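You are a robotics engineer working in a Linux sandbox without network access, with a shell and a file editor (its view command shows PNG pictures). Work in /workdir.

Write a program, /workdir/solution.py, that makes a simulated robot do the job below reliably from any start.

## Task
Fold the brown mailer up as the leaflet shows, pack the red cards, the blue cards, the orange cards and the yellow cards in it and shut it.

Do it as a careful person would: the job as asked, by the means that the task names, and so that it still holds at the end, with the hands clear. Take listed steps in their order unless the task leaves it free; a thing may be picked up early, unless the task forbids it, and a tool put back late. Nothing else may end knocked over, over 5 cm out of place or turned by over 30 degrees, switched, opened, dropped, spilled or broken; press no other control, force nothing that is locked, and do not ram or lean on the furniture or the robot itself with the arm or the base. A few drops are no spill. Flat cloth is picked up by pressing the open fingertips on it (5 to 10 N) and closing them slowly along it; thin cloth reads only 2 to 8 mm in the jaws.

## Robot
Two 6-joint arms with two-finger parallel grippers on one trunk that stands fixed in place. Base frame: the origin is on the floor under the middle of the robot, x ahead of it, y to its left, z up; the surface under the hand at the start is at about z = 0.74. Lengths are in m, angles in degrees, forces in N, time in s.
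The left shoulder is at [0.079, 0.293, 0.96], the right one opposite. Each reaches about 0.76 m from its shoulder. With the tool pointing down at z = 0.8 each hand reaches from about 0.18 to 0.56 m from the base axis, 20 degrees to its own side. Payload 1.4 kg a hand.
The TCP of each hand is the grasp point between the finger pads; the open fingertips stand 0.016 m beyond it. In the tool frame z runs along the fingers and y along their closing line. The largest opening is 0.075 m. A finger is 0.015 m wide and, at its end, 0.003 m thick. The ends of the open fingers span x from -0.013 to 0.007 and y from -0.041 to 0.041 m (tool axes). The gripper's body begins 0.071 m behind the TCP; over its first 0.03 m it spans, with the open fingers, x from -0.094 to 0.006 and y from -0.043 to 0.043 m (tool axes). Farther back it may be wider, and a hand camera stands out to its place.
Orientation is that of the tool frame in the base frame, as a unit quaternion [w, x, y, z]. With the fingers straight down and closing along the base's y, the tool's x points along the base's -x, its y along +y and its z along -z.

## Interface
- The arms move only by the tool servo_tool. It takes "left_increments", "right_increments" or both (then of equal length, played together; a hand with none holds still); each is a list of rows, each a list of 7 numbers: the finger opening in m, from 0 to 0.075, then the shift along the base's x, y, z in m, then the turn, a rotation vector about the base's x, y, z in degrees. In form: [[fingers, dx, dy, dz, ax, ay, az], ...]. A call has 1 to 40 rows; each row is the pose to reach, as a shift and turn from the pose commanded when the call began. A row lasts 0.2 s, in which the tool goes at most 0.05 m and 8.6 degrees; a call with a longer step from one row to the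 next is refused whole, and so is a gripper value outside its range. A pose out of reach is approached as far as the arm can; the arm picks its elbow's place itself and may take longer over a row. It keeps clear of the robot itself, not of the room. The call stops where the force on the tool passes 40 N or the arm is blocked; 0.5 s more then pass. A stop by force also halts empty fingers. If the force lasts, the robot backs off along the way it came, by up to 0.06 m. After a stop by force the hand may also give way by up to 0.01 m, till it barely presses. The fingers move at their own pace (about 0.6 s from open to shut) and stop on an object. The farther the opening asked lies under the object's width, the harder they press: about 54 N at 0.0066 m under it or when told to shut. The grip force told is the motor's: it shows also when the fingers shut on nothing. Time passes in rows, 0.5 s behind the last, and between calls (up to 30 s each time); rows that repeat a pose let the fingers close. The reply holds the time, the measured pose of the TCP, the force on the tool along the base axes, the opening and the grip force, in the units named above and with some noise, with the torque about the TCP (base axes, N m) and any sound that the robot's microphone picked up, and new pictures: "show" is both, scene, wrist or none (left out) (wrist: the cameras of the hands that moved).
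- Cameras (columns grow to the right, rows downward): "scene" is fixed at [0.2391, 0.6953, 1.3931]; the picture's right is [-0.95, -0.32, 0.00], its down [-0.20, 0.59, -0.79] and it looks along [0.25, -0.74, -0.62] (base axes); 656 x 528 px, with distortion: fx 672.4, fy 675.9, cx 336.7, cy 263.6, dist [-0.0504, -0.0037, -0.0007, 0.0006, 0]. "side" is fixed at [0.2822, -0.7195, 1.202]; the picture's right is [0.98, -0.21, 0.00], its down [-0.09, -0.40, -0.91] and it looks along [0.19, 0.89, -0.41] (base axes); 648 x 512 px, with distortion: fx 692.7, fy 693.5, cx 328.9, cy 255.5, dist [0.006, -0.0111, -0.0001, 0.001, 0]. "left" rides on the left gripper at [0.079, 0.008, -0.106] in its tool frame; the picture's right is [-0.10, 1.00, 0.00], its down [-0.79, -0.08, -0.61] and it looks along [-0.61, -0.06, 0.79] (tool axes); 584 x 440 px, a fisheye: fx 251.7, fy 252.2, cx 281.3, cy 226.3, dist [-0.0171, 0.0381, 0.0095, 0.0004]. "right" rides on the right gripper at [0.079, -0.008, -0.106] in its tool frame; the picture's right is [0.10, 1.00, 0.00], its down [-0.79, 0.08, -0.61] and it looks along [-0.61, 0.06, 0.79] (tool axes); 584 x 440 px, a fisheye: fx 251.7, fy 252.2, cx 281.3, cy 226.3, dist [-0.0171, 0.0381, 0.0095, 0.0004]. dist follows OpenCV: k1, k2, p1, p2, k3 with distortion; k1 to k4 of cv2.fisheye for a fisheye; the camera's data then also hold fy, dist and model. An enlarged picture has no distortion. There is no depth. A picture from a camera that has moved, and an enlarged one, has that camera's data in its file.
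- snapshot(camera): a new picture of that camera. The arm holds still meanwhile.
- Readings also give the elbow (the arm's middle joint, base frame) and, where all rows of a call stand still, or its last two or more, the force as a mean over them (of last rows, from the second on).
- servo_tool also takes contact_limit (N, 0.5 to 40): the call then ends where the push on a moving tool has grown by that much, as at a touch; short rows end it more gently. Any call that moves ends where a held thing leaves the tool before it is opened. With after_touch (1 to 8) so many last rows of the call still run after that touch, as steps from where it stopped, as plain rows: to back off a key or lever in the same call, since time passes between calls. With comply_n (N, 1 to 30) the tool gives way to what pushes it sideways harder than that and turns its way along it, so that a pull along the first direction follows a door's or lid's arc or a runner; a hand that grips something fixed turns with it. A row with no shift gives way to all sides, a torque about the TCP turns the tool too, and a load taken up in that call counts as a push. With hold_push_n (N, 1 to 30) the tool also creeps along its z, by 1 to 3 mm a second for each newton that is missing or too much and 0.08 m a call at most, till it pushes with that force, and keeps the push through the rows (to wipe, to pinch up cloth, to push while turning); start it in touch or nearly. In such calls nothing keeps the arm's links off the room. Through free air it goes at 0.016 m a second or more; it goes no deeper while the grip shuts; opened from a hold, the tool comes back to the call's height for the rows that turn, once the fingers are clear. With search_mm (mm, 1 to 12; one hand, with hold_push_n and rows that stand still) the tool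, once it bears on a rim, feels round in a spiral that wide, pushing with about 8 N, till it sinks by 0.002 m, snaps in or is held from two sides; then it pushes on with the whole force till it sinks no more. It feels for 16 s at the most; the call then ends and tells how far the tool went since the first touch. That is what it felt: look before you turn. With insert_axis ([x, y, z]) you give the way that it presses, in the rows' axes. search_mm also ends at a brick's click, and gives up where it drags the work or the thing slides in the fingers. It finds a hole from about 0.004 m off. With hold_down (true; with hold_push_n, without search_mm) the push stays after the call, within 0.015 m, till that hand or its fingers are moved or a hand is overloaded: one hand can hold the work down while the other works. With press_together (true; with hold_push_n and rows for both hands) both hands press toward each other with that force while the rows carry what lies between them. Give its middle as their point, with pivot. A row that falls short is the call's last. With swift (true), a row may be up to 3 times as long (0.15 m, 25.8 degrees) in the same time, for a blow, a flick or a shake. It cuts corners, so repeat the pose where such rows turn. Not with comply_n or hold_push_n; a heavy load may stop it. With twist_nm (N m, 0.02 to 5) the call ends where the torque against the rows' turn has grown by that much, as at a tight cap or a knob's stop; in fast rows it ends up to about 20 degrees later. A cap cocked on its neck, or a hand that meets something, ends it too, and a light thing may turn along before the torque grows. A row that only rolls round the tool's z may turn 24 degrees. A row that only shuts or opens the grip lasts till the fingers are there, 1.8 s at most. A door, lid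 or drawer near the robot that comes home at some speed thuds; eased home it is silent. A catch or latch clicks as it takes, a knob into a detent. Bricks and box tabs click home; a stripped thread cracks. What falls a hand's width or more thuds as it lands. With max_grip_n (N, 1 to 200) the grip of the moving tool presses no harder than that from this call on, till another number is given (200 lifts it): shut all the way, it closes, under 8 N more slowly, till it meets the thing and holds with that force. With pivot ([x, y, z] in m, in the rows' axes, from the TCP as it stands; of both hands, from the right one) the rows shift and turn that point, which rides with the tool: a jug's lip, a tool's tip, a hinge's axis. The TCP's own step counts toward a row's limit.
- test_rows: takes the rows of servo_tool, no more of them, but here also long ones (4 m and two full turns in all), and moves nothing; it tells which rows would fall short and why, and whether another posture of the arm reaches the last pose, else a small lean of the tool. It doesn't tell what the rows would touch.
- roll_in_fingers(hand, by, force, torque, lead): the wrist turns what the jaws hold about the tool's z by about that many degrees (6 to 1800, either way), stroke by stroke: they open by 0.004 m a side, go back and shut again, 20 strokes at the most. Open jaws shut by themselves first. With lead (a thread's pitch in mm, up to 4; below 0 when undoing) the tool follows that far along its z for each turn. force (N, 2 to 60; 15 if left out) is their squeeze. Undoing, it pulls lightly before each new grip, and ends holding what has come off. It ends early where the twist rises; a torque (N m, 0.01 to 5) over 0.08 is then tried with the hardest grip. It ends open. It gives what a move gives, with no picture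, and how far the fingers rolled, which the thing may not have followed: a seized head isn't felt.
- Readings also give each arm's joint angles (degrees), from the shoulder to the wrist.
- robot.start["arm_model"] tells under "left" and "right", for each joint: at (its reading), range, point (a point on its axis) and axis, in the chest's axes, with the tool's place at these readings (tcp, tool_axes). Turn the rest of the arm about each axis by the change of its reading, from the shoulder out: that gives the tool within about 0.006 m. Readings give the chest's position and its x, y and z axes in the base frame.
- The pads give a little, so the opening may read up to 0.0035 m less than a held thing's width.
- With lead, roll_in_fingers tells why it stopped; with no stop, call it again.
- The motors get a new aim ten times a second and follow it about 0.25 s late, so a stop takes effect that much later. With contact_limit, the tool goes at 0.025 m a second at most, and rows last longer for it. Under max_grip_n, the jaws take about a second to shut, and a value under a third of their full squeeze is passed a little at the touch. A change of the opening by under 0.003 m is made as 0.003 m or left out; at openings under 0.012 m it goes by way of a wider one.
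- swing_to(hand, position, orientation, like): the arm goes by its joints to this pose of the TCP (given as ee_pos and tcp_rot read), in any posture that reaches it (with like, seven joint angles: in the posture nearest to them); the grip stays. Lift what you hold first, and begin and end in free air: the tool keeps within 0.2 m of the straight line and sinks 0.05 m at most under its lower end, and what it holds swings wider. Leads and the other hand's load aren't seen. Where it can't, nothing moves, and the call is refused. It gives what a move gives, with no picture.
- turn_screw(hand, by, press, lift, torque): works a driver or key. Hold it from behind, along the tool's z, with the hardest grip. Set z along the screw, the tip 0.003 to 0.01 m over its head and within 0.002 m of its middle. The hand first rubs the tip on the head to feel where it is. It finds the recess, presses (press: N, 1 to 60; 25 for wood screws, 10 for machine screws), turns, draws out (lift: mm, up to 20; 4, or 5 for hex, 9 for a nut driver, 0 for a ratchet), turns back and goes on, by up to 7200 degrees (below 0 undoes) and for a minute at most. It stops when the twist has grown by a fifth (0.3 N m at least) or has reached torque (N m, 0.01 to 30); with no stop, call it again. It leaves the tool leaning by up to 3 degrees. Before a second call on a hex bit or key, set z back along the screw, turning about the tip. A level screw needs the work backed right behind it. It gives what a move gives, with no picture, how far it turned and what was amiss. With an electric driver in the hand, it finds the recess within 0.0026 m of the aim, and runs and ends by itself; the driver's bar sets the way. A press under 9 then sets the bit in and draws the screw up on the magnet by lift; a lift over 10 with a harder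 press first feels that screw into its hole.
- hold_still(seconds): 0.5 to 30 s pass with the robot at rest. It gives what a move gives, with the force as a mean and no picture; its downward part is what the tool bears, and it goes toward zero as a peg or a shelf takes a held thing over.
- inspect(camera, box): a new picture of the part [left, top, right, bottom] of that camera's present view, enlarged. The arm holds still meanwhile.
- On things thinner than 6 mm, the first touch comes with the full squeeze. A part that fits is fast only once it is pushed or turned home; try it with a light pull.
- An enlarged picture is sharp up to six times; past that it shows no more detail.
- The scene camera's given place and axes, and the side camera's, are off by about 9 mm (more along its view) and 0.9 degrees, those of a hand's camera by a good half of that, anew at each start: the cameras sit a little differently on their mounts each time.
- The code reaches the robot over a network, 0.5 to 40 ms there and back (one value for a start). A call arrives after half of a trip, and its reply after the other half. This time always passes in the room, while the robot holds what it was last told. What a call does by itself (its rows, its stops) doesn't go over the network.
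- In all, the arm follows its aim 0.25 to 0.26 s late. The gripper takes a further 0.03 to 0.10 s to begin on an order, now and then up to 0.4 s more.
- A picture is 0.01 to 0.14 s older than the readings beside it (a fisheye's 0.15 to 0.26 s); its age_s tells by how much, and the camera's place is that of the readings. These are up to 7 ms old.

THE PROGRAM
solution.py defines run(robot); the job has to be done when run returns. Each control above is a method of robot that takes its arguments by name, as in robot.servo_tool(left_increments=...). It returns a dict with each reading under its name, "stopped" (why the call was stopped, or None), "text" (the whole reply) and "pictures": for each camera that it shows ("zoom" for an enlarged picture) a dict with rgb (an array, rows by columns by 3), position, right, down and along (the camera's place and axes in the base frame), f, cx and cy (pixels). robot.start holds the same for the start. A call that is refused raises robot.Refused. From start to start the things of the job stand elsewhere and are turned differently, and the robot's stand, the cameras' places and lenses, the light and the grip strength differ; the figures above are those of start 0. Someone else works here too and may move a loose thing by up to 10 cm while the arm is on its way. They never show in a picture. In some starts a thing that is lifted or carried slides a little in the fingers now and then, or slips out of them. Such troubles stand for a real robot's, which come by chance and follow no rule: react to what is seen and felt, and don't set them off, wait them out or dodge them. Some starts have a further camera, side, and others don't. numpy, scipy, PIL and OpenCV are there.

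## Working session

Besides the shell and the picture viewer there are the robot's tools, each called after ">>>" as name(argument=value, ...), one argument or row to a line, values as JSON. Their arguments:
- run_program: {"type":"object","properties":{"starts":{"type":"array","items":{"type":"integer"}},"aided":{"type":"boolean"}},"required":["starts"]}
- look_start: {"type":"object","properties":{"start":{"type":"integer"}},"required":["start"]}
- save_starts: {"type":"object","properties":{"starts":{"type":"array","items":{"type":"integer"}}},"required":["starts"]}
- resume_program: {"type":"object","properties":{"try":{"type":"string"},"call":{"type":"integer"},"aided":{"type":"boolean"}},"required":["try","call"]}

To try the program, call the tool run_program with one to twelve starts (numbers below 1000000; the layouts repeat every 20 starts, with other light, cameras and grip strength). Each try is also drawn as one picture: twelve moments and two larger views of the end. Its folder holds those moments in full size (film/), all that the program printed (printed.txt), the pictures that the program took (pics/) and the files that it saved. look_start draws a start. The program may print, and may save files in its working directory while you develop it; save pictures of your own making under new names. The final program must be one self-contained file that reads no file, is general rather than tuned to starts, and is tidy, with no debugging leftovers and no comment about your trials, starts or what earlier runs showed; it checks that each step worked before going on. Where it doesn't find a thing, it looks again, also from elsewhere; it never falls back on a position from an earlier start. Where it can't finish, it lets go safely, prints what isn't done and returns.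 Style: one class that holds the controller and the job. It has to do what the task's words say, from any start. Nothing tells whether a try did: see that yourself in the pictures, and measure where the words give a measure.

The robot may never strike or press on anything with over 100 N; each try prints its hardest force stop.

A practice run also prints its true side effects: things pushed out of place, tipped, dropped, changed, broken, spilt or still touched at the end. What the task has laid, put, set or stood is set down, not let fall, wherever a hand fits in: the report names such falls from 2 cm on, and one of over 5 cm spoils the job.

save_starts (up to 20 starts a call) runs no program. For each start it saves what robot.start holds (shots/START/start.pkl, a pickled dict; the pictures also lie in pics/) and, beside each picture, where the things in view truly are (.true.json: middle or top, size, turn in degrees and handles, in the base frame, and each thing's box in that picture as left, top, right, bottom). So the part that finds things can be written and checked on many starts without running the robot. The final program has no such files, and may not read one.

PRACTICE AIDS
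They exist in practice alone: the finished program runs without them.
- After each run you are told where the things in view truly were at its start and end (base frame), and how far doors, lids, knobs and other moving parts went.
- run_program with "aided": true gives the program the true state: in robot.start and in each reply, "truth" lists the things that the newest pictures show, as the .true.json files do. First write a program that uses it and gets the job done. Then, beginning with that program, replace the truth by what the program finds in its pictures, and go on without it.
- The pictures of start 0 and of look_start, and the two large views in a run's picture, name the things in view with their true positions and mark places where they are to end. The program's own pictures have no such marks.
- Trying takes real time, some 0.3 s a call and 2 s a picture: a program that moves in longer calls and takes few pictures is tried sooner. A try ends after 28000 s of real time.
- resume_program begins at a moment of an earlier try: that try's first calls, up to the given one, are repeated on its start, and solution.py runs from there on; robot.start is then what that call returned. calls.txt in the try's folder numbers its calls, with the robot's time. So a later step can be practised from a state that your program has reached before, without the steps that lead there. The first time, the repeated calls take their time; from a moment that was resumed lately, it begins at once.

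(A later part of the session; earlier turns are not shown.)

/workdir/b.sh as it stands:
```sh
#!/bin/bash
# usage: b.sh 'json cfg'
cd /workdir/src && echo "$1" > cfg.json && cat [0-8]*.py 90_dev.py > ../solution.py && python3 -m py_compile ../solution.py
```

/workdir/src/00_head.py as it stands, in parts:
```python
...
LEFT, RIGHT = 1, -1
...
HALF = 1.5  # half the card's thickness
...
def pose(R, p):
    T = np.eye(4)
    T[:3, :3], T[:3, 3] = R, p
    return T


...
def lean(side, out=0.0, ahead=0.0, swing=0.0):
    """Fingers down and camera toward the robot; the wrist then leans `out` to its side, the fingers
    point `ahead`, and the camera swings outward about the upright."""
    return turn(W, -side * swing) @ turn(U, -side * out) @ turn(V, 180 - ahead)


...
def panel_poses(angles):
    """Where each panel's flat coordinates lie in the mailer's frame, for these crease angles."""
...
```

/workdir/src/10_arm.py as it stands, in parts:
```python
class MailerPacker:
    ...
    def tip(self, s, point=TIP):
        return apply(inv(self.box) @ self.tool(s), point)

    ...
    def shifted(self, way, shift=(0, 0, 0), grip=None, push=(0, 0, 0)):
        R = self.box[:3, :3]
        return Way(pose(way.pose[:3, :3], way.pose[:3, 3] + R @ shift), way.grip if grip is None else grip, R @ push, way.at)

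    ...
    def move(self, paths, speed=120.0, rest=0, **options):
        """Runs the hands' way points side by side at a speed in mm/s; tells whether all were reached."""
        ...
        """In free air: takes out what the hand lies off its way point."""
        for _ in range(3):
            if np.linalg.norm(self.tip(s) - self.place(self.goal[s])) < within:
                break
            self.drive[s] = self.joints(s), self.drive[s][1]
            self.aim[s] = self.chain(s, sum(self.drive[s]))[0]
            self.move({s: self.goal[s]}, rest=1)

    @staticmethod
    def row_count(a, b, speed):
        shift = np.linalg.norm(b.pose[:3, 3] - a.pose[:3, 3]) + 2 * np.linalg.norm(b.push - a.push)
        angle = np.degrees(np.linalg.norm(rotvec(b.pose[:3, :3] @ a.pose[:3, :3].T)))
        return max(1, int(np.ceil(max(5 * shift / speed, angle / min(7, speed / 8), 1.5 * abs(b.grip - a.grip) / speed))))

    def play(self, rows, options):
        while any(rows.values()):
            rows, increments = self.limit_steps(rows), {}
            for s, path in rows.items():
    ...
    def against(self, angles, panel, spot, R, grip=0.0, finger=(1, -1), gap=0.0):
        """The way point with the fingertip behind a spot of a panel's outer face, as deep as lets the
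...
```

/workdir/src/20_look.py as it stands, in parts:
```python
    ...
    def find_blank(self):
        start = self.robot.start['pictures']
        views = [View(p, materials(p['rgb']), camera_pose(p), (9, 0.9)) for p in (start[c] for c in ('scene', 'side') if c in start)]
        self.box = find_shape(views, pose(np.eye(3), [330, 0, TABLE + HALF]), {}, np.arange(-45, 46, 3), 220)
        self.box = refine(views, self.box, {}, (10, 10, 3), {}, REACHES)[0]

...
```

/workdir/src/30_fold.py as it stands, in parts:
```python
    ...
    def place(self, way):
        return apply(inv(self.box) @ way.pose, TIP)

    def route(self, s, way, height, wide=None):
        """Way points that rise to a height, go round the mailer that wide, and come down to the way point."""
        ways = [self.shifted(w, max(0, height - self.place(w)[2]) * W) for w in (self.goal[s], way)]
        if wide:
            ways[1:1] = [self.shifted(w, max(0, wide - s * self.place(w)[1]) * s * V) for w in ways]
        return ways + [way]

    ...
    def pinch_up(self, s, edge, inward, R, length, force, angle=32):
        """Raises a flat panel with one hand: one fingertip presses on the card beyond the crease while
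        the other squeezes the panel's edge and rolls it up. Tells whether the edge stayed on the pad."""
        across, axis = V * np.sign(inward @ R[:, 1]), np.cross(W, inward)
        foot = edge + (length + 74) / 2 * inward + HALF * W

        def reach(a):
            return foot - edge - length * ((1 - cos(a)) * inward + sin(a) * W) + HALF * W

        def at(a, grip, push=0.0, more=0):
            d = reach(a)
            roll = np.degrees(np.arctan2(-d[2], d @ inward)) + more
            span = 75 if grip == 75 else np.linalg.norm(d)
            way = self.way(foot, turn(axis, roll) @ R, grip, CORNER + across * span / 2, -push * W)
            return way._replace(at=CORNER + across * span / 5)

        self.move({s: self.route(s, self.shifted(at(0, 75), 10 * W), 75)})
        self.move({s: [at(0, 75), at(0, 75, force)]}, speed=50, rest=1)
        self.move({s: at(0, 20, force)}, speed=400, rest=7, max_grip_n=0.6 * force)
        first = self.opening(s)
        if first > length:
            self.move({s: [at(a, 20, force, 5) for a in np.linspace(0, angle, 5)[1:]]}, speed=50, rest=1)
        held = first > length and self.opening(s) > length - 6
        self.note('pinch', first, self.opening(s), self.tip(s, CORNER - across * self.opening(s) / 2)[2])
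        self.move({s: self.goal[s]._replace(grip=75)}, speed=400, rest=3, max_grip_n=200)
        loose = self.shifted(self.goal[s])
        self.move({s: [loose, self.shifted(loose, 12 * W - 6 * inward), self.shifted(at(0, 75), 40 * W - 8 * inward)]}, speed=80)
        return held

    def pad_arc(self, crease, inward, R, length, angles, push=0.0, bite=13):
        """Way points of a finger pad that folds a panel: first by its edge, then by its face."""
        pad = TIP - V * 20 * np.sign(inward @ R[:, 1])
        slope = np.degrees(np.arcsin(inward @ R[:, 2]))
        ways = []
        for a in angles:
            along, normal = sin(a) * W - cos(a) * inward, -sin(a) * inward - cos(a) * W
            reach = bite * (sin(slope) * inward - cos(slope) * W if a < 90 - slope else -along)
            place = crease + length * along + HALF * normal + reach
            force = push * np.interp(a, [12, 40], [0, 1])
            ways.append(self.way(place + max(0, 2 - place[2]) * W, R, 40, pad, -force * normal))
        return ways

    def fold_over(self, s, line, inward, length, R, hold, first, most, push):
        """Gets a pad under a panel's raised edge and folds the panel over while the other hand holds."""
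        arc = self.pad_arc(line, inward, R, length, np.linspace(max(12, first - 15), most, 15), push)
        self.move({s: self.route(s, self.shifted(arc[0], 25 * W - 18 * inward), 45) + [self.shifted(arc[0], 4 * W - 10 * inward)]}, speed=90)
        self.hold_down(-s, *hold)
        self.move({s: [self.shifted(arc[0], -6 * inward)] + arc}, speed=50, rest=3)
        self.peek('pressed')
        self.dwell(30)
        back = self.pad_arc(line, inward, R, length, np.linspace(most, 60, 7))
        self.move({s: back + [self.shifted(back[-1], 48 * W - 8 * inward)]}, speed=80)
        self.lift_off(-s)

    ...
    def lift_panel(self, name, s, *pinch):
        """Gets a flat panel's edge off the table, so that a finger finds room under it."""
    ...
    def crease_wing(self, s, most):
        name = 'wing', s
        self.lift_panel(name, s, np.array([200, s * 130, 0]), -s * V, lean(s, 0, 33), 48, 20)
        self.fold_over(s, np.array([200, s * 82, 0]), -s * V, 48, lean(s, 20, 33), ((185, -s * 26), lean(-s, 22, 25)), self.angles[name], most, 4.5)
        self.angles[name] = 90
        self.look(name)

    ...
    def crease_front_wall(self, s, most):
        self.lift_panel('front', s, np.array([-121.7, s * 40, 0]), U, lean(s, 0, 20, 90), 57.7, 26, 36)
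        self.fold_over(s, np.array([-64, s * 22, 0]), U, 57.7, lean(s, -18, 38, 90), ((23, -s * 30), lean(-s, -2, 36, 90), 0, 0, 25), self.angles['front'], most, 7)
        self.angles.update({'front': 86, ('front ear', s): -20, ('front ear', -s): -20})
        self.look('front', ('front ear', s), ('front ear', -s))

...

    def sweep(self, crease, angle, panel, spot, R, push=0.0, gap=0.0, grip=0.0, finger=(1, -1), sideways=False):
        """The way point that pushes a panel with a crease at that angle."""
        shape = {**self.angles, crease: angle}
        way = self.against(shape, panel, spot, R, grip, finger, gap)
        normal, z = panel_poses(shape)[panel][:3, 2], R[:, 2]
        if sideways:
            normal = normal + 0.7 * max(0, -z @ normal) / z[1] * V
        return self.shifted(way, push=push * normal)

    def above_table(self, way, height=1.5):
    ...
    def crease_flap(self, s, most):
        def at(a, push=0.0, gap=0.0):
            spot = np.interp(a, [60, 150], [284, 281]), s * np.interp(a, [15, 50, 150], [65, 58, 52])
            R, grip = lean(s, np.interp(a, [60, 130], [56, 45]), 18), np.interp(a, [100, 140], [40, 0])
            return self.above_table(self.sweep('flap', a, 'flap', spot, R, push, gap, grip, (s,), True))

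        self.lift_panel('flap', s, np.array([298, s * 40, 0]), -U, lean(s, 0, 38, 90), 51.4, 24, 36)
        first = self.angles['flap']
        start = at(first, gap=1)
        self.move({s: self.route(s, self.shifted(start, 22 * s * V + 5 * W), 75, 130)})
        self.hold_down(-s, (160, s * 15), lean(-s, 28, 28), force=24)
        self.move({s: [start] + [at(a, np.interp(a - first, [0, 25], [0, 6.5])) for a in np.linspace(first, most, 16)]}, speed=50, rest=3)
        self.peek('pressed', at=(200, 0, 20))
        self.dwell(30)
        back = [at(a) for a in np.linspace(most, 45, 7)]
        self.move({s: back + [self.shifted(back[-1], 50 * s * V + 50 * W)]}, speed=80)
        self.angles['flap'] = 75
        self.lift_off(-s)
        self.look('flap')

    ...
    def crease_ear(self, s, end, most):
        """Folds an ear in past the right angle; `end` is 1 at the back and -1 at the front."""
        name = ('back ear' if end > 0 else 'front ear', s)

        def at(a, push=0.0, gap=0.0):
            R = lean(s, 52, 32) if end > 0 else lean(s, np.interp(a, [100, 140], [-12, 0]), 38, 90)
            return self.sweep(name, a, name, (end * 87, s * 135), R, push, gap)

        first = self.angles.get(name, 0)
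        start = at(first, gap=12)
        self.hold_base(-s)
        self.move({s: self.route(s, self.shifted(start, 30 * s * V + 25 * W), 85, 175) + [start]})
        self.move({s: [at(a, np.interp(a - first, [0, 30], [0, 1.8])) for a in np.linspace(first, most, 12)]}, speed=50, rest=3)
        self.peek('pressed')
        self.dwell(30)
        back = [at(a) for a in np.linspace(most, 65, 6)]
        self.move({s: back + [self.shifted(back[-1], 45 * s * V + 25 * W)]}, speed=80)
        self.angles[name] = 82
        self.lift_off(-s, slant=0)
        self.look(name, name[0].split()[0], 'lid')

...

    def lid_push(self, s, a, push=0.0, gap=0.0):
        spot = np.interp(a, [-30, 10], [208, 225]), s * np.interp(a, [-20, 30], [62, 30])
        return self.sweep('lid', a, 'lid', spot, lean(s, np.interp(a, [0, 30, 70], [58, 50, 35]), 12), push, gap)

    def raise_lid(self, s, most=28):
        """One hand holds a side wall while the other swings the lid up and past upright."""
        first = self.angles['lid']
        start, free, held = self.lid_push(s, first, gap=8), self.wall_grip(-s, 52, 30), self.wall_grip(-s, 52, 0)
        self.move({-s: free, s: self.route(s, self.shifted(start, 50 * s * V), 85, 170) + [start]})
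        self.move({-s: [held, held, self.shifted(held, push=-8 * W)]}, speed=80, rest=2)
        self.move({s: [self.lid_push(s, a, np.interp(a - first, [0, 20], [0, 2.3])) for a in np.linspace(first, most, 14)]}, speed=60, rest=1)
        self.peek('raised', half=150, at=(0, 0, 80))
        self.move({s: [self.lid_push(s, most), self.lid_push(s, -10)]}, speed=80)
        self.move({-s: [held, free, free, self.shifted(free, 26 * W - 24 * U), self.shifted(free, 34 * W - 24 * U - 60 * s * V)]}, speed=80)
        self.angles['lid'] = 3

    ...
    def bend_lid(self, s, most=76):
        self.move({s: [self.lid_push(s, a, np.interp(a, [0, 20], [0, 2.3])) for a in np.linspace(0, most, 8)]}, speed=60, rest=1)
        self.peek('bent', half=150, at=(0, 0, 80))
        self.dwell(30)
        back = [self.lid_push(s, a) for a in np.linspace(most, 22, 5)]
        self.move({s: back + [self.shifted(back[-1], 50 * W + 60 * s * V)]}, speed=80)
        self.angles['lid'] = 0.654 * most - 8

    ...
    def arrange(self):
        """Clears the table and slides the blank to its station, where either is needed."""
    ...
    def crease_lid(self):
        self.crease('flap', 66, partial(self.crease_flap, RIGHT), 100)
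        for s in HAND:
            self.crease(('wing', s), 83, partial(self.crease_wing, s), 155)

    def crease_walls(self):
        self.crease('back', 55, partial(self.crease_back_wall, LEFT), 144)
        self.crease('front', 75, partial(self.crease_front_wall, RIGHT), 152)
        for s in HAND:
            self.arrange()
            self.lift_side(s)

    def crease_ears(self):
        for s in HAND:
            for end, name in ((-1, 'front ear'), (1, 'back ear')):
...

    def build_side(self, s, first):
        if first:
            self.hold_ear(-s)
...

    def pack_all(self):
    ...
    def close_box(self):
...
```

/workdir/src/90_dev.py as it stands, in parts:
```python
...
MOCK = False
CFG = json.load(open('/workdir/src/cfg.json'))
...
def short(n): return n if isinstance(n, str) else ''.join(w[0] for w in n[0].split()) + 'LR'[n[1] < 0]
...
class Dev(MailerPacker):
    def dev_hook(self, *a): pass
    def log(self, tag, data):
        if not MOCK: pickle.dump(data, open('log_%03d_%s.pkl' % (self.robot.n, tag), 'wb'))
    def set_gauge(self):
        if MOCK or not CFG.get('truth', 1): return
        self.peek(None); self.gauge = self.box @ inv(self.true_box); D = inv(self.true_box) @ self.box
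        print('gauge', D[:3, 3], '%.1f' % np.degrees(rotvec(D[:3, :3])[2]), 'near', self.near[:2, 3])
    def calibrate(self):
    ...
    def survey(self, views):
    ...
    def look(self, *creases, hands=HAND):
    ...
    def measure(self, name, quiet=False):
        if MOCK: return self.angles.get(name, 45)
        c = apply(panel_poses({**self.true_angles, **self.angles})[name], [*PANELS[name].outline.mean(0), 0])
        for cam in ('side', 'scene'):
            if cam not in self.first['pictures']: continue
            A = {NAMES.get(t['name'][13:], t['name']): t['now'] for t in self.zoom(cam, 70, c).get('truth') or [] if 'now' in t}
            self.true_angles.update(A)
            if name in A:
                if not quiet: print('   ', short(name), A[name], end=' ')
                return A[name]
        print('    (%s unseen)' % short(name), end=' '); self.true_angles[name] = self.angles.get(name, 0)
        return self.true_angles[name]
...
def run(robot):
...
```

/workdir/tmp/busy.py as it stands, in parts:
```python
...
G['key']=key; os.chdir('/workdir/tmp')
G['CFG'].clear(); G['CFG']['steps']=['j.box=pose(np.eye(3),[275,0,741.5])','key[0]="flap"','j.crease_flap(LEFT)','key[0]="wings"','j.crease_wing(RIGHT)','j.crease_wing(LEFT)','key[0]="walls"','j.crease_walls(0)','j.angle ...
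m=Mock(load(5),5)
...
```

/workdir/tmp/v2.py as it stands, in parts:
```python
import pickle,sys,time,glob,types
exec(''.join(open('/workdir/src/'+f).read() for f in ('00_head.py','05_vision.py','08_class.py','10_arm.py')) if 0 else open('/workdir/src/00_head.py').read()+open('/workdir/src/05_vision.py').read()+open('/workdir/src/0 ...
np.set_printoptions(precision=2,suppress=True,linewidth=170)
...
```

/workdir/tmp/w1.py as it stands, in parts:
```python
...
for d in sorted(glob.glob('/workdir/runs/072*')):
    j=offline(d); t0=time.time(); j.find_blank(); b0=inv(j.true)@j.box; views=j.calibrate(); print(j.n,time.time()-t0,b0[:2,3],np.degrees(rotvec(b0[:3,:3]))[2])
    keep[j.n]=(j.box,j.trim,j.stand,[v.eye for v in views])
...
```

```bash
cd /workdir && python3 - <<'E'
p='src/10_arm.py'; t=open(p).read()
t=t.replace('''    @staticmethod
    def row_count''','''    def follow(self, s, ways, most=12.0):
        """Keeps to the way points against a load: at each the hand pushes as hard as it was pushed back at the last."""
        push = np.zeros(3)
        for way in ways + ways[-1:] * 2:
            self.move({s: self.shifted(way, push=push)}, speed=70)
            push = self.load(s)
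            self.trace(push, self.tip(s) - self.place(way))
            push *= min(1, most / np.linalg.norm(push))

    @staticmethod
    def row_count''')
open(p,'w').write(t)
p='src/30_fold.py'; t=open(p).read()
t=t.replace('''        ways = [self.shifted(w, max(0, height - self.place(w)[2]) * W) for w in (self.goal[s], way)]
''','''        ways = [self.shifted(w, max(0, height - self.place(w)[2]) * (W - np.clip(w.pose[0, 3] / 150 - 3.2, 0, 0.7) * U))
                for w in (self.goal[s], way)]
''')
t=t.replace('''        foot = edge + (length + 74) / 2 * inward + HALF * W
''','''        square = abs(inward @ R[:, 1])
        foot = edge + (length + 74 * square) / 2 * inward + HALF * W
''')
t=t.replace("span = 75 if grip == 75 else np.linalg.norm(d)","span = 75 if grip == 75 else np.linalg.norm(d) / square")
t=t.replace("self.shifted(at(0, 75), 40 * W - 8 * inward)]}, speed=80)","self.shifted(loose, 45 * W - 8 * inward)]}, speed=80)")
t=t.replace("def pad_arc(self, crease, inward, R, length, angles, push=0.0, bite=13):","def pad_arc(self, crease, inward, R, length, angles, bite=13):")
t=t.replace('''            force = push * np.interp(a, [12, 40], [0, 1])
            ways.append(self.way(place + max(0, 2 - place[2]) * W, R, 40, pad, -force * normal))''','''            ways.append(self.way(place + max(0, 2 - place[2]) * W, R, 40, pad))''')
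t=t.replace("def fold_over(self, s, line, inward, length, R, hold, first, most, push):","def fold_over(self, s, line, inward, length, R, hold, first, most):")
t=t.replace("np.linspace(max(12, first - 15), most, 15), push)","np.linspace(max(12, first - 15), most, 13))")
t=t.replace("        self.move({s: [self.shifted(arc[0], -6 * inward)] + arc}, speed=50, rest=3)\n","        self.follow(s, [self.shifted(arc[0], -6 * inward)] + arc)\n")
t=t.replace("self.angles[name], most, 4.5)","self.angles[name], most)").replace("self.angles['front'], most, 7)","self.angles['front'], most)")
t=t.replace('''    def sweep(self, crease, angle, panel, spot, R, push=0.0, gap=0.0, grip=0.0, finger=(1, -1), sideways=False):
        """The way point that pushes a panel with a crease at that angle."""
        shape = {**self.angles, crease: angle}
        way = self.against(shape, panel, spot, R, grip, finger, gap)
        normal, z = panel_poses(shape)[panel][:3, 2], R[:, 2]
        if sideways:
            normal = normal + 0.7 * max(0, -z @ normal) / z[1] * V
        return self.shifted(way, push=push * normal)
''','''    def sweep(self, panel, angle, spot, R, gap=0.0, grip=0.0, finger=(1, -1)):
        """The way point behind a panel whose crease is at that angle."""
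        return self.against({**self.angles, panel: angle}, panel, spot, R, grip, finger, gap)
''')
t=t.replace('''        def at(a, push=0.0, gap=0.0):
            spot = np.interp(a, [60, 150]''','''        def at(a, gap=0.0):
            spot = np.interp(a, [60, 150]''')
t=t.replace("self.sweep('flap', a, 'flap', spot, R, push, gap, grip, (s,), True)","self.sweep('flap', a, spot, R, gap, grip, (s,))")
t=t.replace('''        self.lift_panel('flap', s, np.array([298, s * 40, 0]), -U, lean(s, 0, 38, 90), 51.4, 24, 36)
''','''        nearer = LEFT if self.box[1, 3] > 0 else RIGHT
        self.lift_panel('flap', nearer, np.array([298, nearer * 45, 0]), -U, lean(nearer, 0, 38, 75), 51.4, 24, 36)
''')
t=t.replace("        self.move({s: [start] + [at(a, np.interp(a - first, [0, 25], [0, 6.5])) for a in np.linspace(first, most, 16)]}, speed=50, rest=3)\n","        self.follow(s, [start] + [at(a) for a in np.linspace(first, most, 10)[1:]])\n")
t=t.replace('''        def at(a, push=0.0, gap=0.0):
            R = lean(s, 52, 32)''','''        def at(a, gap=0.0):
            R = lean(s, 52, 32)''')
t=t.replace("self.sweep(name, a, name, (end * 87, s * 135), R, push, gap)","self.sweep(name, a, (end * 87, s * 135), R, gap)")
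t=t.replace("        self.move({s: [at(a, np.interp(a - first, [0, 30], [0, 1.8])) for a in np.linspace(first, most, 12)]}, speed=50, rest=3)\n","        self.follow(s, [at(a) for a in np.linspace(first, most, 9)], 5)\n")
t=t.replace("def lid_push(self, s, a, push=0.0, gap=0.0):","def lid_push(self, s, a, gap=0.0):")
t=t.replace("self.sweep('lid', a, 'lid', spot, lean(s, np.interp(a, [0, 30, 70], [58, 50, 35]), 12), push, gap)","self.sweep('lid', a, spot, lean(s, np.interp(a, [0, 30, 70], [58, 50, 35]), 12), gap)")
t=t.replace("        self.move({s: [self.lid_push(s, a, np.interp(a - first, [0, 20], [0, 2.3])) for a in np.linspace(first, most, 14)]}, speed=60, rest=1)\n","        self.follow(s, [self.lid_push(s, a) for a in np.linspace(first, most, 9)], 5)\n")
t=t.replace("        self.move({s: [self.lid_push(s, a, np.interp(a, [0, 20], [0, 2.3])) for a in np.linspace(0, most, 8)]}, speed=60, rest=1)\n","        self.follow(s, [self.lid_push(s, a) for a in np.linspace(0, most, 7)], 5)\n")
open(p,'w').write(t)
p='src/90_dev.py'; t=open(p).read()
t=t.replace("    def dev_hook(self, *a): pass\n",'''    def dev_hook(self, *a): pass
    def trace(self, push, off): self.traced.append((push.copy(), off))
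    def follow(self, s, ways, *a):
        self.traced = []; super().follow(s, ways, *a)
        if not MOCK: print('  F', ' '.join('%.1f' % np.linalg.norm(p) for p, _ in self.traced), '| lag', ' '.join('%.0f' % np.linalg.norm(o) for _, o in self.traced), self.traced[-1][0])
    def load(self, s): return np.full(3, 1e-9) * 0 + [0, 0, 1e-9] if MOCK else super().load(s)
''')
t=t.replace("            if name in A:\n","            if name not in A and CFG.get('dbg'): print('truth has', list(A))\n            if name in A:\n")
t=t.replace("print('    (%s unseen)' % short(name), end=' ')","print('(%s?)' % short(name), end=' ')")
open(p,'w').write(t)
E
cat > full.sh <<'E'
#!/bin/bash
# full.sh truth [first step index] [last] [resume json]
python3 - "$@" <<'P'
import sys,json,subprocess
S=["j.find_blank()","j.survey(j.calibrate())","j.look()","@cal","j.arrange()","@arr","j.crease_lid()","@lid","j.crease_walls()","@walls","j.crease_ears()","@ears","j.build_side(RIGHT,1)","@side1","j.build_side(LEFT,0)","@side2","j.pack_all()","@packed","j.close_box()","@end"]
a=sys.argv[1:]; cfg={}
if a[0]=='mock': S=["print(j.robot._r.tag);j.survey(0)"]+S[2:]
else: cfg['truth']=int(a[0])
if len(a)>1 and a[1]!='-': S=S[:S.index('@'+a[1])+1]
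if len(a)>2: S=S[S.index('@'+a[3])+1:]; cfg['resume']=a[2:4]
subprocess.run(['./b.sh',json.dumps({**cfg,'steps':S})])
P
E
chmod +x full.sh; ./full.sh mock ears; (python3 dev/mock2.py 11,0 -v > tmp/a.txt 2>&1 & python3 dev/mock2.py 3,15 -v > tmp/b.txt 2>&1; wait); grep -h '^!!\|SETB\|Error\|^dry' tmp/a.txt tmp/b.txt | sed "s/'insist:[0-9]*', 'attempt:[0-9]*', //g; s/'crease:[0-9]*', //" | cut -c1-200 | head -70
```

```text
!! 11 call 127 ['crease_walls:1352', 'crease_back_wall:1125'] {'card left': (4, ('2/3', ('lid', (-9, -15, 16))))}
!! 11 call 137 ['crease_walls:1353', 'crease_front_wall:1050', 'lift_panel:1037', 'look:1443', 'park:961'] {'ik right': (-1, ('2/13', 'j4'))}
!! 11 call 154 ['crease_walls:1353', 'crease_front_wall:1051', 'fold_over:1012', 'follow:1420', 'follow:568'] {'arms': (20, ('0/1', (7, 8, 'held')))}
!! 11 call 155 ['crease_walls:1353', 'crease_front_wall:1051', 'fold_over:1012', 'follow:1420', 'follow:568'] {'arms': (20, ('0/1', (7, 8, 'held')))}
!! 11 call 156 ['crease_walls:1353', 'crease_front_wall:1051', 'fold_over:1012', 'follow:1420', 'follow:568'] {'arms': (20, ('0/1', (7, 8, 'held')))}
!! 11 call 158 ['crease_walls:1353', 'crease_front_wall:1051', 'fold_over:1016'] {'arms': (20, ('0/11', (7, 8, 'held')))}
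!! 11 call 177 ['crease_walls:1356', 'lift_side:1047', 'lift_panel:1037', 'look:1443', 'park:961'] {'ik right': (5, ('2/15', 'j4'))}
!! 11 call 180 ['crease_ears:1361', 'crease_ear:1141'] {'ik left': (5, ('13/14', 'j3'))}
!! 0 call 128 ['crease_walls:1352', 'crease_back_wall:1125'] {'card left': (1, ('0/3', ('lid', (-9, -15, 16))))}
!! 0 call 133 ['crease_walls:1353', 'crease_front_wall:1050', 'lift_panel:1037', 'pinch_up:983'] {'body right': (25, ('7/8', 9))}
!! 0 call 138 ['crease_walls:1353', 'crease_front_wall:1050', 'lift_panel:1037', 'look:1443', 'park:961'] {'ik right': (2, ('2/13', 'j4'))}
!! 0 call 155 ['crease_walls:1353', 'crease_front_wall:1051', 'fold_over:1012', 'follow:1420', 'follow:568'] {'arms': (20, ('0/1', (7, 8, 'held')))}
!! 0 call 156 ['crease_walls:1353', 'crease_front_wall:1051', 'fold_over:1012', 'follow:1420', 'follow:568'] {'arms': (20, ('0/1', (7, 8, 'held')))}
!! 0 call 157 ['crease_walls:1353', 'crease_front_wall:1051', 'fold_over:1012', 'follow:1420', 'follow:568'] {'arms': (20, ('0/1', (7, 8, 'held')))}
!! 0 call 159 ['crease_walls:1353', 'crease_front_wall:1051', 'fold_over:1016'] {'arms': (20, ('0/11', (7, 8, 'held')))}
dry run done: 254 calls 409 s
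!! 3 call 141 ['crease_walls:1352', 'crease_back_wall:1125'] {'card left': (3, ('0/3', ('lid', (-9, -18, 16))))}
!! 3 call 146 ['crease_walls:1353', 'crease_front_wall:1050', 'lift_panel:1037', 'pinch_up:983'] {'body right': (24, ('7/8', 9))}
!! 3 call 151 ['crease_walls:1353', 'crease_front_wall:1050', 'lift_panel:1037', 'look:1443', 'park:961'] {'ik right': (2, ('2/13', 'j4'))}
!! 3 call 152 ['crease_walls:1353', 'crease_front_wall:1051', 'fold_over:1010'] {'ik right': (4, ('12/15', 'j3'))}
!! 3 call 168 ['crease_walls:1353', 'crease_front_wall:1051', 'fold_over:1012', 'follow:1420', 'follow:568'] {'arms': (21, ('0/1', (7, 8, 'held')))}
!! 3 call 169 ['crease_walls:1353', 'crease_front_wall:1051', 'fold_over:1012', 'follow:1420', 'follow:568'] {'arms': (21, ('0/1', (7, 8, 'held')))}
!! 3 call 170 ['crease_walls:1353', 'crease_front_wall:1051', 'fold_over:1012', 'follow:1420', 'follow:568'] {'arms': (21, ('0/1', (7, 8, 'held')))}
!! 3 call 172 ['crease_walls:1353', 'crease_front_wall:1051', 'fold_over:1016'] {'arms': (21, ('0/11', (7, 8, 'held')))}
!! 3 call 232 ['crease_ears:1361', 'crease_ear:1141'] {'ik right': (5, ('13/14', 'j3'))}
!! 15 call 154 ['crease_walls:1353', 'crease_front_wall:1050', 'lift_panel:1037', 'look:1443', 'park:961'] {'ik right': (-3, ('2/13', 'j4'))}
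!! 15 call 171 ['crease_walls:1353', 'crease_front_wall:1051', 'fold_over:1012', 'follow:1420', 'follow:568'] {'arms': (20, ('0/1', (7, 8, 'held')))}
!! 15 call 172 ['crease_walls:1353', 'crease_front_wall:1051', 'fold_over:1012', 'follow:1420', 'follow:568'] {'arms': (20, ('0/1', (7, 8, 'held')))}
!! 15 call 173 ['crease_walls:1353', 'crease_front_wall:1051', 'fold_over:1012', 'follow:1420', 'follow:568'] {'arms': (20, ('0/1', (7, 8, 'held')))}
!! 15 call 175 ['crease_walls:1353', 'crease_front_wall:1051', 'fold_over:1016'] {'arms': (20, ('0/11', (7, 8, 'held')))}
!! 15 call 194 ['crease_walls:1356', 'lift_side:1047', 'lift_panel:1037', 'look:1443', 'park:961'] {'ik right': (5, ('2/15', 'j4'))}
dry run done: 270 calls 427 s
```

```bash
cd /workdir && sed -i 's/self.shifted(loose, 45 \* W - 8 \* inward)\]}, speed=80)/self.shifted(at(8, 75), 40 * W - 8 * inward)]}, speed=80)/' src/30_fold.py && ./full.sh mock walls; (python3 dev/mock2.py 11,0 -v > tmp/a.txt 2>&1 & python3 dev/mock2.py 3,15 -v > tmp/b.txt 2>&1; wait); grep -h '^!!\|SETB\|Error\|^dry' tmp/a.txt tmp/b.txt | grep -v arms | sed "s/'insist:[0-9]*', 'attempt:[0-9]*', //g; s/'crease:[0-9]*', //" | cut -c1-200 | head; ./full.sh 2; sed -i 's/{/{"dbg":1,/' src/cfg.json; cat src/cfg.json | cut -c1-100
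```

```text
!! 11 call 127 ['crease_walls:1352', 'crease_back_wall:1125'] {'card left': (4, ('2/3', ('lid', (-9, -15, 16))))}
!! 0 call 128 ['crease_walls:1352', 'crease_back_wall:1125'] {'card left': (1, ('0/3', ('lid', (-9, -15, 16))))}
!! 0 call 133 ['crease_walls:1353', 'crease_front_wall:1050', 'lift_panel:1037', 'pinch_up:983'] {'body right': (25, ('7/8', 9))}
dry run done: 178 calls 303 s
!! 3 call 141 ['crease_walls:1352', 'crease_back_wall:1125'] {'card left': (3, ('0/3', ('lid', (-9, -18, 16))))}
!! 3 call 146 ['crease_walls:1353', 'crease_front_wall:1050', 'lift_panel:1037', 'pinch_up:983'] {'body right': (24, ('7/8', 9))}
!! 3 call 152 ['crease_walls:1353', 'crease_front_wall:1051', 'fold_over:1010'] {'ik right': (4, ('12/15', 'j3'))}
dry run done: 194 calls 321 s
{"dbg":1,"truth": 2, "steps": ["j.find_blank()", "j.survey(j.calibrate())", "j.look()", "@cal", "j.a
```

>>> run_program(
  starts=[11,3,5],
  aided=true,
)

```text
start 11: the program ran to its end; ended at 309 s after 229 calls; force stops 0; side effects: none; picture: runs/074_start11/film.png
truly, at the start (base frame, m): brown mailer middle [0.397, 0.07, 0.741], turned -78.0 degrees; red cards middle [0.483, 0.324, 0.749], turned 120.0 degrees; brown mailer inside top [0.401, 0.071, 0.743], turned -78.0 degrees; blue cards middle [0.544, -0.142, 0.749], turned -18.0 degrees; orange cards middle [0.629, 0.314, 0.749], turned -76.0 degrees; yellow cards middle [0.688, -0.086, 0.749], turned 73.0 degrees; pink ticket roll middle [0.338, -0.333, 0.755], turned -65.0 degrees; pink ticket roll middle [0.41, -0.332, 0.755], turned -15.0 degrees; pink ticket roll middle [0.334, -0.26, 0.755], turned -90.0 degrees; pink ticket roll middle [0.406, -0.258, 0.755], turned -40.0 degrees; pink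 ticket roll middle [0.472, -0.288, 0.755], turned 10.0 degrees; brown mailer left inner wall middle [0.357, 0.253, 0.741], turned to 0.0 degrees (shut 90.0, open 0.0); brown mailer left wall top middle [0.363, 0.222, 0.741], turned to 0.0 degrees (shut 90.0, open 0.0); peg stand middle [0.597, -0.29, 0.767], turned -90.0 degrees; brown mailer left front ear middle [0.282, 0.166, 0.741], turned to -0.0 degrees (shut 90.0, open 0.0); brown mailer left outer wall middle [0.37, 0.19, 0.741], turned to 0.0 degrees (shut 90.0, open 0.0)
truly, at the end (base frame, m): brown mailer middle [0.316, 0.066, 0.742], turned -91.0 degrees; red cards middle [0.523, 0.305, 0.749], turned 104.0 degrees; brown mailer inside top [0.32, 0.065, 0.743], turned -91.0 degrees; blue cards middle [0.544, -0.142, 0.749], turned -18.0 degrees; orange cards middle [0.629, 0.314, 0.749], turned -76.0 degrees; yellow cards middle [0.622, -0.131, 0.749], turned 89.0 degrees; brown mailer right inner wall middle [0.312, -0.121, 0.742], turned to -0.0 degrees (shut 90.0, open 0.0); brown mailer right wall top middle [0.313, -0.089, 0.742], turned to 0.2 degrees (shut 90.0, open 0.0); brown mailer left inner wall middle [0.319, 0.252, 0.742], turned to -0.0 degrees (shut 90.0, open 0.0); brown mailer left wall top middle [0.318, 0.22, 0.742], turned to 0.2 degrees (shut 90.0, open 0.0); brown mailer right outer wall middle [0.313, -0.057, 0.742], turned to -0.0 degrees (shut 90.0, open 0.0); brown mailer left outer wall middle [0.318, 0.188, 0.742], turned to 0.0 degrees (shut 90.0, open 0.0); brown mailer left front ear middle [0.226, 0.186, 0.741], turned to 0.0 degrees (shut 90.0, open 0.0); brown mailer right front ear middle [0.222, -0.051, 0.742], turned to 0.0 degrees (shut 90.0, open 0.0); brown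 mailer right back ear middle [0.405, -0.055, 0.742], turned to 0.0 degrees (shut 90.0, open 0.0); brown mailer left back ear middle [0.409, 0.182, 0.742], turned to 0.0 degrees (shut 90.0, open 0.0)
truly, parts that move: brown mailer left inner wall turns from 90 (shut) to 0 (open) degrees: 0 at the start, 0 to 0 on the way, -0 at the end; brown mailer left wall top turns from 90 (shut) to 0 (open) degrees: 0 at the start, 0 to 0.2 on the way, 0.2 at the end; brown mailer left front ear turns from 90 (shut) to 0 (open) degrees: -0 at the start, -0 to -0 on the way, 0 at the end; brown mailer left outer wall turns from 90 (shut) to 0 (open) degrees: 0 at the start, 0 to 0 on the way, 0 at the end; brown mailer right front ear turns from 90 (shut) to 0 (open) degrees: -0 at the start, -0 to -0 on the way, 0 at the end; brown mailer left back ear turns from 90 (shut) to 0 (open) degrees: 0 at the start, 0 to 0 on the way, 0 at the end; brown mailer back wall turns from 90 (shut) to 0 (open) degrees: -0 at the start, -0 to -0 on the way, -0 at the end; brown mailer left lid wing turns from 90 (shut) to 0 (open) degrees: 0 at the start, 0 to 0.1 on the way, 0.1 at the end
 ear', -1), ('front ear', 1), ('back ear', 1), ('back ear', -1)]
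truth has [('inner', -1), ('inner', 1), ('top', 1), ('top', -1), ('outer', 1), ('outer', -1), ('front ear', -1), ('front ear', 1), ('back ear', 1), ('back ear', -1)]
(flap?) #154 look 0.87 at [289.  66.] 0 err [ 0.1 -0.2] -0.1 flap 0(+0)
pinch 59.2 18.9 -2.9
truth has [('inner', 1), ('top', 1), ('inner', -1), ('top', -1), ('outer', 1), ('outer', -1), ('front ear', 1), ('front ear', -1), ('back ear', 1), ('back ear', -1)]
truth has [('inner', 1), ('top', 1), ('inner', -1), ('top', -1), ('outer', 1), ('outer', -1), ('front ear', 1), ('front ear', -1), ('back ear', 1), ('back ear', -1)]
(flap?) #169 look 0.87 at [292.  67.] -0 err [-0.1  0.1] -0.0 flap 0(+0)
pinch 64.0 20.6 -0.2
truth has [('inner', 1), ('inner', -1), ('top', -1), ('top', 1), ('outer', -1), ('outer', 1), ('front ear', -1), ('front ear', 1), ('back ear', -1), ('back ear', 1)]
truth has [('inner', 1), ('inner', -1), ('top', -1), ('top', 1), ('outer', -1), ('outer', 1), ('front ear', -1), ('front ear', 1), ('back ear', -1), ('back ear', 1)]
(flap?) #184 look 0.88 at [294.  67.] -0 err [-0.4 -0.1] -0.1 flap 0(+0)
pinch 60.5 20.3 1.2
truth has [('inner', -1), ('inner', 1), ('top', -1), ('top', 1), ('outer', 1), ('outer', -1), ('front ear', 1), ('front ear', -1), ('back ear', 1), ('back ear', -1)]
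truth has [('inner', -1), ('inner', 1), ('top', -1), ('top', 1), ('outer', 1), ('outer', -1), ('front ear', 1), ('front ear', -1), ('back ear', 1), ('back ear', -1)]
(flap?) #199 look 0.87 at [298.  68.] -0 err [-0.1  0.3] -0.0 flap 0(+0)
pinch 62.6 22.0 -0.5
truth has [('inner', -1), ('inner', 1), ('top', -1), ('top', 1), ('outer', 1), ('outer', -1), ('front ear', 1), ('front ear', -1), ('back ear', -1), ('back ear', 1)]
truth has [('inner', -1), ('inner', 1), ('top', -1), ('top', 1), ('outer', 1), ('outer', -1), ('front ear', 1), ('front ear', -1), ('back ear', -1), ('back ear', 1)]
(flap?) #214 look 0.87 at [301.  69.] -0 err [-0.3  0.1] -0.1 flap 0(+0)
pinch 62.6 23.4 2.3
truth has [('inner', -1), ('top', -1), ('inner', 1), ('top', 1), ('outer', -1), ('outer', 1), ('front ear', 1), ('front ear', -1), ('back ear', -1), ('back ear', 1)]
truth has [('inner', -1), ('top', -1), ('inner', 1), ('top', 1), ('outer', -1), ('outer', 1), ('front ear', 1), ('front ear', -1), ('back ear', -1), ('back ear', 1)]
(flap?) #229 look 0.87 at [304.  70.] -0 err [-0.3  0.1] -0.2 flap 0(+0)
SETBACK j.crease_lid() a panel does not come off the table
END t 307

start 3: the program ran to its end; ended at 257 s after 195 calls; force stops 0; side effects: none; picture: runs/074_start3/film.png
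truly, at the start (base frame, m): brown mailer middle [0.303, -0.045, 0.741], turned -98.0 degrees; red cards middle [0.448, 0.149, 0.749], turned -9.0 degrees; brown mailer inside top [0.307, -0.046, 0.743], turned -98.0 degrees; blue cards middle [0.426, -0.285, 0.749], turned -38.0 degrees; orange cards middle [0.575, 0.106, 0.749], turned -124.0 degrees; yellow cards middle [0.56, -0.302, 0.749], turned 21.0 degrees; pink ticket roll middle [0.238, -0.483, 0.755], turned -65.0 degrees; pink ticket roll middle [0.31, -0.482, 0.755], turned -15.0 degrees; pink ticket roll middle [0.234, -0.41, 0.755], turned -90.0 degrees; pink ticket roll middle [0.306, -0.408, 0.755], turned -40.0 degrees; pink ticket roll middle [0.372, -0.438, 0.755], turned 10.0 degrees; peg stand middle [0.497, -0.44, 0.767], turned -90.0 degrees; brown mailer left inner wall middle [0.328, 0.14, 0.741], turned to 0.0 degrees (shut 90.0, open 0.0); brown mailer right inner wall middle [0.278, -0.23, 0.741], turned to 0.0 degrees (shut 90.0, open 0.0); brown mailer right wall top middle [0.282, -0.199, 0.741], turned to 0.0 degrees (shut 90.0, open 0.0); brown mailer left wall top middle [0.324, 0.108, 0.741], turned to 0.0 degrees (shut 90.0, open 0.0)
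truly, at the end (base frame, m): brown mailer middle [0.343, -0.082, 0.742], turned -87.0 degrees; red cards middle [0.51, 0.18, 0.749], turned 14.0 degrees; brown mailer inside top [0.347, -0.082, 0.743], turned -87.0 degrees; blue cards middle [0.624, -0.25, 0.749], turned -91.0 degrees; orange cards middle [0.575, 0.106, 0.749], turned -124.0 degrees; yellow cards middle [0.56, -0.302, 0.749], turned 21.0 degrees; brown mailer right front ear middle [0.259, -0.206, 0.742], turned to 0.1 degrees (shut 90.0, open 0.0); brown mailer right wall top middle [0.353, -0.237, 0.742], turned to -0.1 degrees (shut 90.0, open 0.0); brown mailer right inner wall middle [0.354, -0.268, 0.742], turned to 0.1 degrees (shut 90.0, open 0.0); brown mailer right outer wall middle [0.351, -0.204, 0.742], turned to -0.1 degrees (shut 90.0, open 0.0); brown mailer left inner wall middle [0.332, 0.104, 0.742], turned to -0.0 degrees (shut 90.0, open 0.0); brown mailer left wall top middle [0.334, 0.073, 0.742], turned to 0.2 degrees (shut 90.0, open 0.0); brown mailer left outer wall middle [0.336, 0.04, 0.742], turned to -0.2 degrees (shut 90.0, open 0.0); brown mailer left front ear middle [0.244, 0.031, 0.742], turned to 0.0 degrees (shut 90.0, open 0.0); brown mailer front wall middle [0.251, -0.088, 0.742], turned to 0.1 degrees (shut 90.0, open 0.0); pink ticket roll middle [0.306, -0.408, 0.755], turned -40.0 degrees
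truly, parts that move: brown mailer left inner wall turns from 90 (shut) to 0 (open) degrees: 0 at the start, 0 to 0 on the way, -0 at the end; brown mailer right inner wall turns from 90 (shut) to 0 (open) degrees: 0 at the start, 0 to 0.1 on the way, 0.1 at the end; brown mailer right wall top turns from 90 (shut) to 0 (open) degrees: 0 at the start, -0.1 to 0.1 on the way, -0.1 at the end; brown mailer left wall top turns from 90 (shut) to 0 (open) degrees: 0 at the start, 0 to 0.2 on the way, 0.2 at the end; brown mailer right outer wall turns from 90 (shut) to 0 (open) degrees: 0 at the start, -0.1 to 0 on the way, -0.1 at the end; brown mailer left outer wall turns from 90 (shut) to 0 (open) degrees: 0 at the start, -0.3 to 0 on the way, -0.2 at the end; brown mailer left back ear turns from 90 (shut) to 0 (open) degrees: 0 at the start, 0 to 0 on the way, 0 at the end; brown mailer left front ear turns from 90 (shut) to 0 (open) degrees: -0 at the start, -0 to -0 on the way, 0 at the end
k ear', 1)]
truth has [('inner', 1), ('top', 1), ('top', -1), ('inner', -1), ('outer', 1), ('outer', -1), ('front ear', 1), ('back ear', -1), ('front ear', -1), ('back ear', 1)]
(flap?) #123 look 0.85 at [278. -50.] -2 err [ 0.1 -0. ] -0.1 flap 0(+0)
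pinch 61.7 20.2 -0.3
truth has [('inner', 1), ('top', 1), ('top', -1), ('inner', -1), ('outer', -1), ('outer', 1), ('front ear', 1), ('front ear', -1), ('back ear', -1), ('back ear', 1)]
truth has [('inner', 1), ('top', 1), ('top', -1), ('inner', -1), ('outer', -1), ('outer', 1), ('front ear', 1), ('front ear', -1), ('back ear', -1), ('back ear', 1)]
(flap?) #138 look 0.84 at [281. -51.] -2 err [-0.6  0.1] -0.2 flap 4(+0)
pinch 60.1 24.4 6.8
NOTE 144 ['stopped in row 4 (right hand): the arm was blocked (hand on something outside); the commanded pose is now the measured one']
truth has [('inner', -1), ('top', -1), ('outer', -1), ('inner', 1), ('top', 1), ('front ear', -1), ('outer', 1), ('back ear', -1), ('front ear', 1), ('back ear', 1)]
truth has [('inner', -1), ('top', -1), ('outer', -1), ('inner', 1), ('top', 1), ('front ear', -1), ('outer', 1), ('back ear', -1), ('front ear', 1), ('back ear', 1)]
(flap?) #153 look 0.81 at [281. -52.] -2 err [-0.7  0.3] -0.3 flap 6(+0)
pinch 27.1 27.1 -12.3
truth has [('top', -1), ('inner', -1), ('outer', -1), ('front ear', -1), ('inner', 1), ('top', 1), ('outer', 1), ('front ear', 1), ('back ear', -1), ('back ear', 1)]
truth has [('top', -1), ('inner', -1), ('outer', -1), ('front ear', -1), ('inner', 1), ('top', 1), ('outer', 1), ('front ear', 1), ('back ear', -1), ('back ear', 1)]
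(flap?) #167 look 0.85 at [297. -61.] -0 err [-0.6  0.1] -0.2 flap 4(+0)
pinch 34.7 34.7 -13.2
truth has [('front ear', -1), ('top', -1), ('inner', -1), ('outer', -1), ('inner', 1), ('top', 1), ('outer', 1), ('front ear', 1), ('back ear', -1)]
truth has [('front ear', -1), ('top', -1), ('inner', -1), ('outer', -1), ('inner', 1), ('top', 1), ('outer', 1), ('front ear', 1), ('back ear', -1)]
(flap?) #181 look 0.83 at [312. -68.] 2 err [-0.7  0.1] -0.2 flap 4(+0)
pinch 33.6 33.6 -13.2
truth has [('front ear', -1), ('top', -1), ('inner', -1), ('outer', -1), ('inner', 1), ('top', 1), ('outer', 1), ('front ear', 1), 'front']
truth has [('front ear', -1), ('top', -1), ('inner', -1), ('outer', -1), ('inner', 1), ('top', 1), ('outer', 1), ('front ear', 1), 'front']
(flap?) #195 look 0.84 at [330. -76.] 4 err [-0.1  0.5] -0.1 flap 4(+0)
SETBACK j.crease_lid() a panel does not come off the table
END t 256

start 5: the program ran to its end; ended at 272 s after 212 calls; force stops 0; side effects: none; picture: runs/074_start5/film.png
truly, at the start (base frame, m): brown mailer middle [0.296, 0.005, 0.741], turned -88.0 degrees; red cards middle [0.421, 0.218, 0.749], turned 1.0 degrees; brown mailer inside top [0.3, 0.005, 0.743], turned -88.0 degrees; blue cards middle [0.458, -0.214, 0.749], turned -128.0 degrees; orange cards middle [0.586, 0.201, 0.749], turned 42.0 degrees; yellow cards middle [0.581, -0.212, 0.749], turned 127.0 degrees; pink ticket roll middle [0.31, -0.432, 0.755], turned -15.0 degrees; pink ticket roll middle [0.238, -0.433, 0.755], turned -65.0 degrees; pink ticket roll middle [0.372, -0.388, 0.755], turned 10.0 degrees; pink ticket roll middle [0.306, -0.358, 0.755], turned -40.0 degrees; pink ticket roll middle [0.234, -0.36, 0.755], turned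 -90.0 degrees; peg stand middle [0.497, -0.39, 0.767], turned -90.0 degrees; brown mailer left inner wall middle [0.291, 0.192, 0.741], turned to 0.0 degrees (shut 90.0, open 0.0); brown mailer right inner wall middle [0.301, -0.182, 0.741], turned to 0.0 degrees (shut 90.0, open 0.0); brown mailer left wall top middle [0.292, 0.16, 0.741], turned to 0.0 degrees (shut 90.0, open 0.0); brown mailer right wall top middle [0.3, -0.15, 0.741], turned to 0.0 degrees (shut 90.0, open 0.0)
truly, at the end (base frame, m): brown mailer middle [0.3, -0.02, 0.742], turned -86.0 degrees; red cards middle [0.5, 0.22, 0.749], turned 16.0 degrees; brown mailer inside top [0.304, -0.02, 0.743], turned -86.0 degrees; blue cards middle [0.496, -0.261, 0.749], turned -30.0 degrees; orange cards middle [0.586, 0.201, 0.749], turned 42.0 degrees; yellow cards middle [0.581, -0.212, 0.749], turned 127.0 degrees; brown mailer right inner wall middle [0.311, -0.207, 0.742], turned to -0.0 degrees (shut 90.0, open 0.0); brown mailer right wall top middle [0.309, -0.175, 0.742], turned to 0.2 degrees (shut 90.0, open 0.0); brown mailer right outer wall middle [0.307, -0.143, 0.742], turned to 0.3 degrees (shut 90.0, open 0.0); brown mailer right front ear middle [0.216, -0.144, 0.742], turned to 0.2 degrees (shut 90.0, open 0.0); brown mailer left inner wall middle [0.288, 0.166, 0.742], turned to -0.0 degrees (shut 90.0, open 0.0); brown mailer left wall top middle [0.29, 0.134, 0.742], turned to 0.1 degrees (shut 90.0, open 0.0); brown mailer left outer wall middle [0.292, 0.102, 0.742], turned to -0.0 degrees (shut 90.0, open 0.0); brown mailer left front ear middle [0.201, 0.092, 0.742], turned to 0.0 degrees (shut 90.0, open 0.0); brown mailer left back ear middle [0.384, 0.104, 0.742],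 turned to 0.0 degrees (shut 90.0, open 0.0); brown mailer right back ear middle [0.399, -0.133, 0.742], turned to 0.2 degrees (shut 90.0, open 0.0)
truly, parts that move: brown mailer left inner wall turns from 90 (shut) to 0 (open) degrees: 0 at the start, 0 to 0 on the way, -0 at the end; brown mailer right inner wall turns from 90 (shut) to 0 (open) degrees: 0 at the start, 0 to 0 on the way, -0 at the end; brown mailer left wall top turns from 90 (shut) to 0 (open) degrees: 0 at the start, 0 to 0.2 on the way, 0.1 at the end; brown mailer right wall top turns from 90 (shut) to 0 (open) degrees: 0 at the start, 0 to 0.2 on the way, 0.2 at the end; brown mailer left outer wall turns from 90 (shut) to 0 (open) degrees: 0 at the start, 0 to 0 on the way, -0 at the end; brown mailer left back ear turns from 90 (shut) to 0 (open) degrees: 0 at the start, 0 to 0 on the way, 0 at the end; brown mailer left lid wing turns from 90 (shut) to 0 (open) degrees: 0 at the start, 0 to 0.2 on the way, 0.2 at the end; brown mailer back wall turns from 90 (shut) to 0 (open) degrees: -0 at the start, -0 to -0 on the way, -0 at the end
outer', 1), ('back ear', -1), ('front ear', 1), ('back ear', 1)]
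truth has [('inner', -1), ('top', -1), ('outer', -1), ('inner', 1), ('top', 1), ('front ear', -1), ('outer', 1), ('back ear', -1), ('front ear', 1), ('back ear', 1)]
(flap?) #142 look 0.83 at [275. -21.] -1 err [0.1 0.2] -0.1 flap 0(+0)
pinch 48.4 48.4 -15.7
truth has [('inner', -1), ('top', -1), ('outer', -1), ('inner', 1), ('top', 1), ('front ear', -1), ('outer', 1), ('back ear', -1), ('front ear', 1), ('back ear', 1)]
truth has [('inner', -1), ('top', -1), ('outer', -1), ('inner', 1), ('top', 1), ('front ear', -1), ('outer', 1), ('back ear', -1), ('front ear', 1), ('back ear', 1)]
(flap?) #156 look 0.83 at [278. -21.] -0 err [ 0.3 -0.1] -0.1 flap -0(+0)
pinch 47.9 47.9 -15.9
truth has [('inner', -1), ('top', -1), ('outer', -1), ('inner', 1), ('top', 1), ('front ear', -1), ('outer', 1), ('back ear', -1), ('front ear', 1), ('back ear', 1)]
truth has [('inner', -1), ('top', -1), ('outer', -1), ('inner', 1), ('top', 1), ('front ear', -1), ('outer', 1), ('back ear', -1), ('front ear', 1), ('back ear', 1)]
(flap?) #170 look 0.81 at [282. -21.] 1 err [0.1 0.3] -0.1 flap 0(+0)
pinch 48.7 48.7 -15.9
truth has [('inner', -1), ('top', -1), ('outer', -1), ('front ear', -1), ('inner', 1), ('top', 1), ('outer', 1), ('back ear', -1), ('front ear', 1), ('back ear', 1)]
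truth has [('inner', -1), ('top', -1), ('outer', -1), ('front ear', -1), ('inner', 1), ('top', 1), ('outer', 1), ('back ear', -1), ('front ear', 1), ('back ear', 1)]
(flap?) #184 look 0.81 at [283. -21.] 1 err [0.1 0.1] -0.1 flap 0(+0)
pinch 49.0 49.0 -16.2
truth has [('inner', -1), ('top', -1), ('outer', -1), ('front ear', -1), ('inner', 1), ('top', 1), ('outer', 1), ('front ear', 1), ('back ear', -1), ('back ear', 1)]
truth has [('inner', -1), ('top', -1), ('outer', -1), ('front ear', -1), ('inner', 1), ('top', 1), ('outer', 1), ('front ear', 1), ('back ear', -1), ('back ear', 1)]
(flap?) #198 look 0.81 at [286. -21.] 2 err [ 0.1 -0. ] -0.1 flap 0(+0)
pinch 28.3 28.3 -14.1
truth has [('inner', -1), ('top', -1), ('outer', -1), ('front ear', -1), ('inner', 1), ('top', 1), ('outer', 1), ('front ear', 1), ('back ear', 1), ('back ear', -1)]
truth has [('inner', -1), ('top', -1), ('outer', -1), ('front ear', -1), ('inner', 1), ('top', 1), ('outer', 1), ('front ear', 1), ('back ear', 1), ('back ear', -1)]
(flap?) #212 look 0.84 at [293. -22.] 3 err [-0.1 -0.2] -0.1 flap -0(+0)
SETBACK j.crease_lid() a panel does not come off the table
END t 271
```

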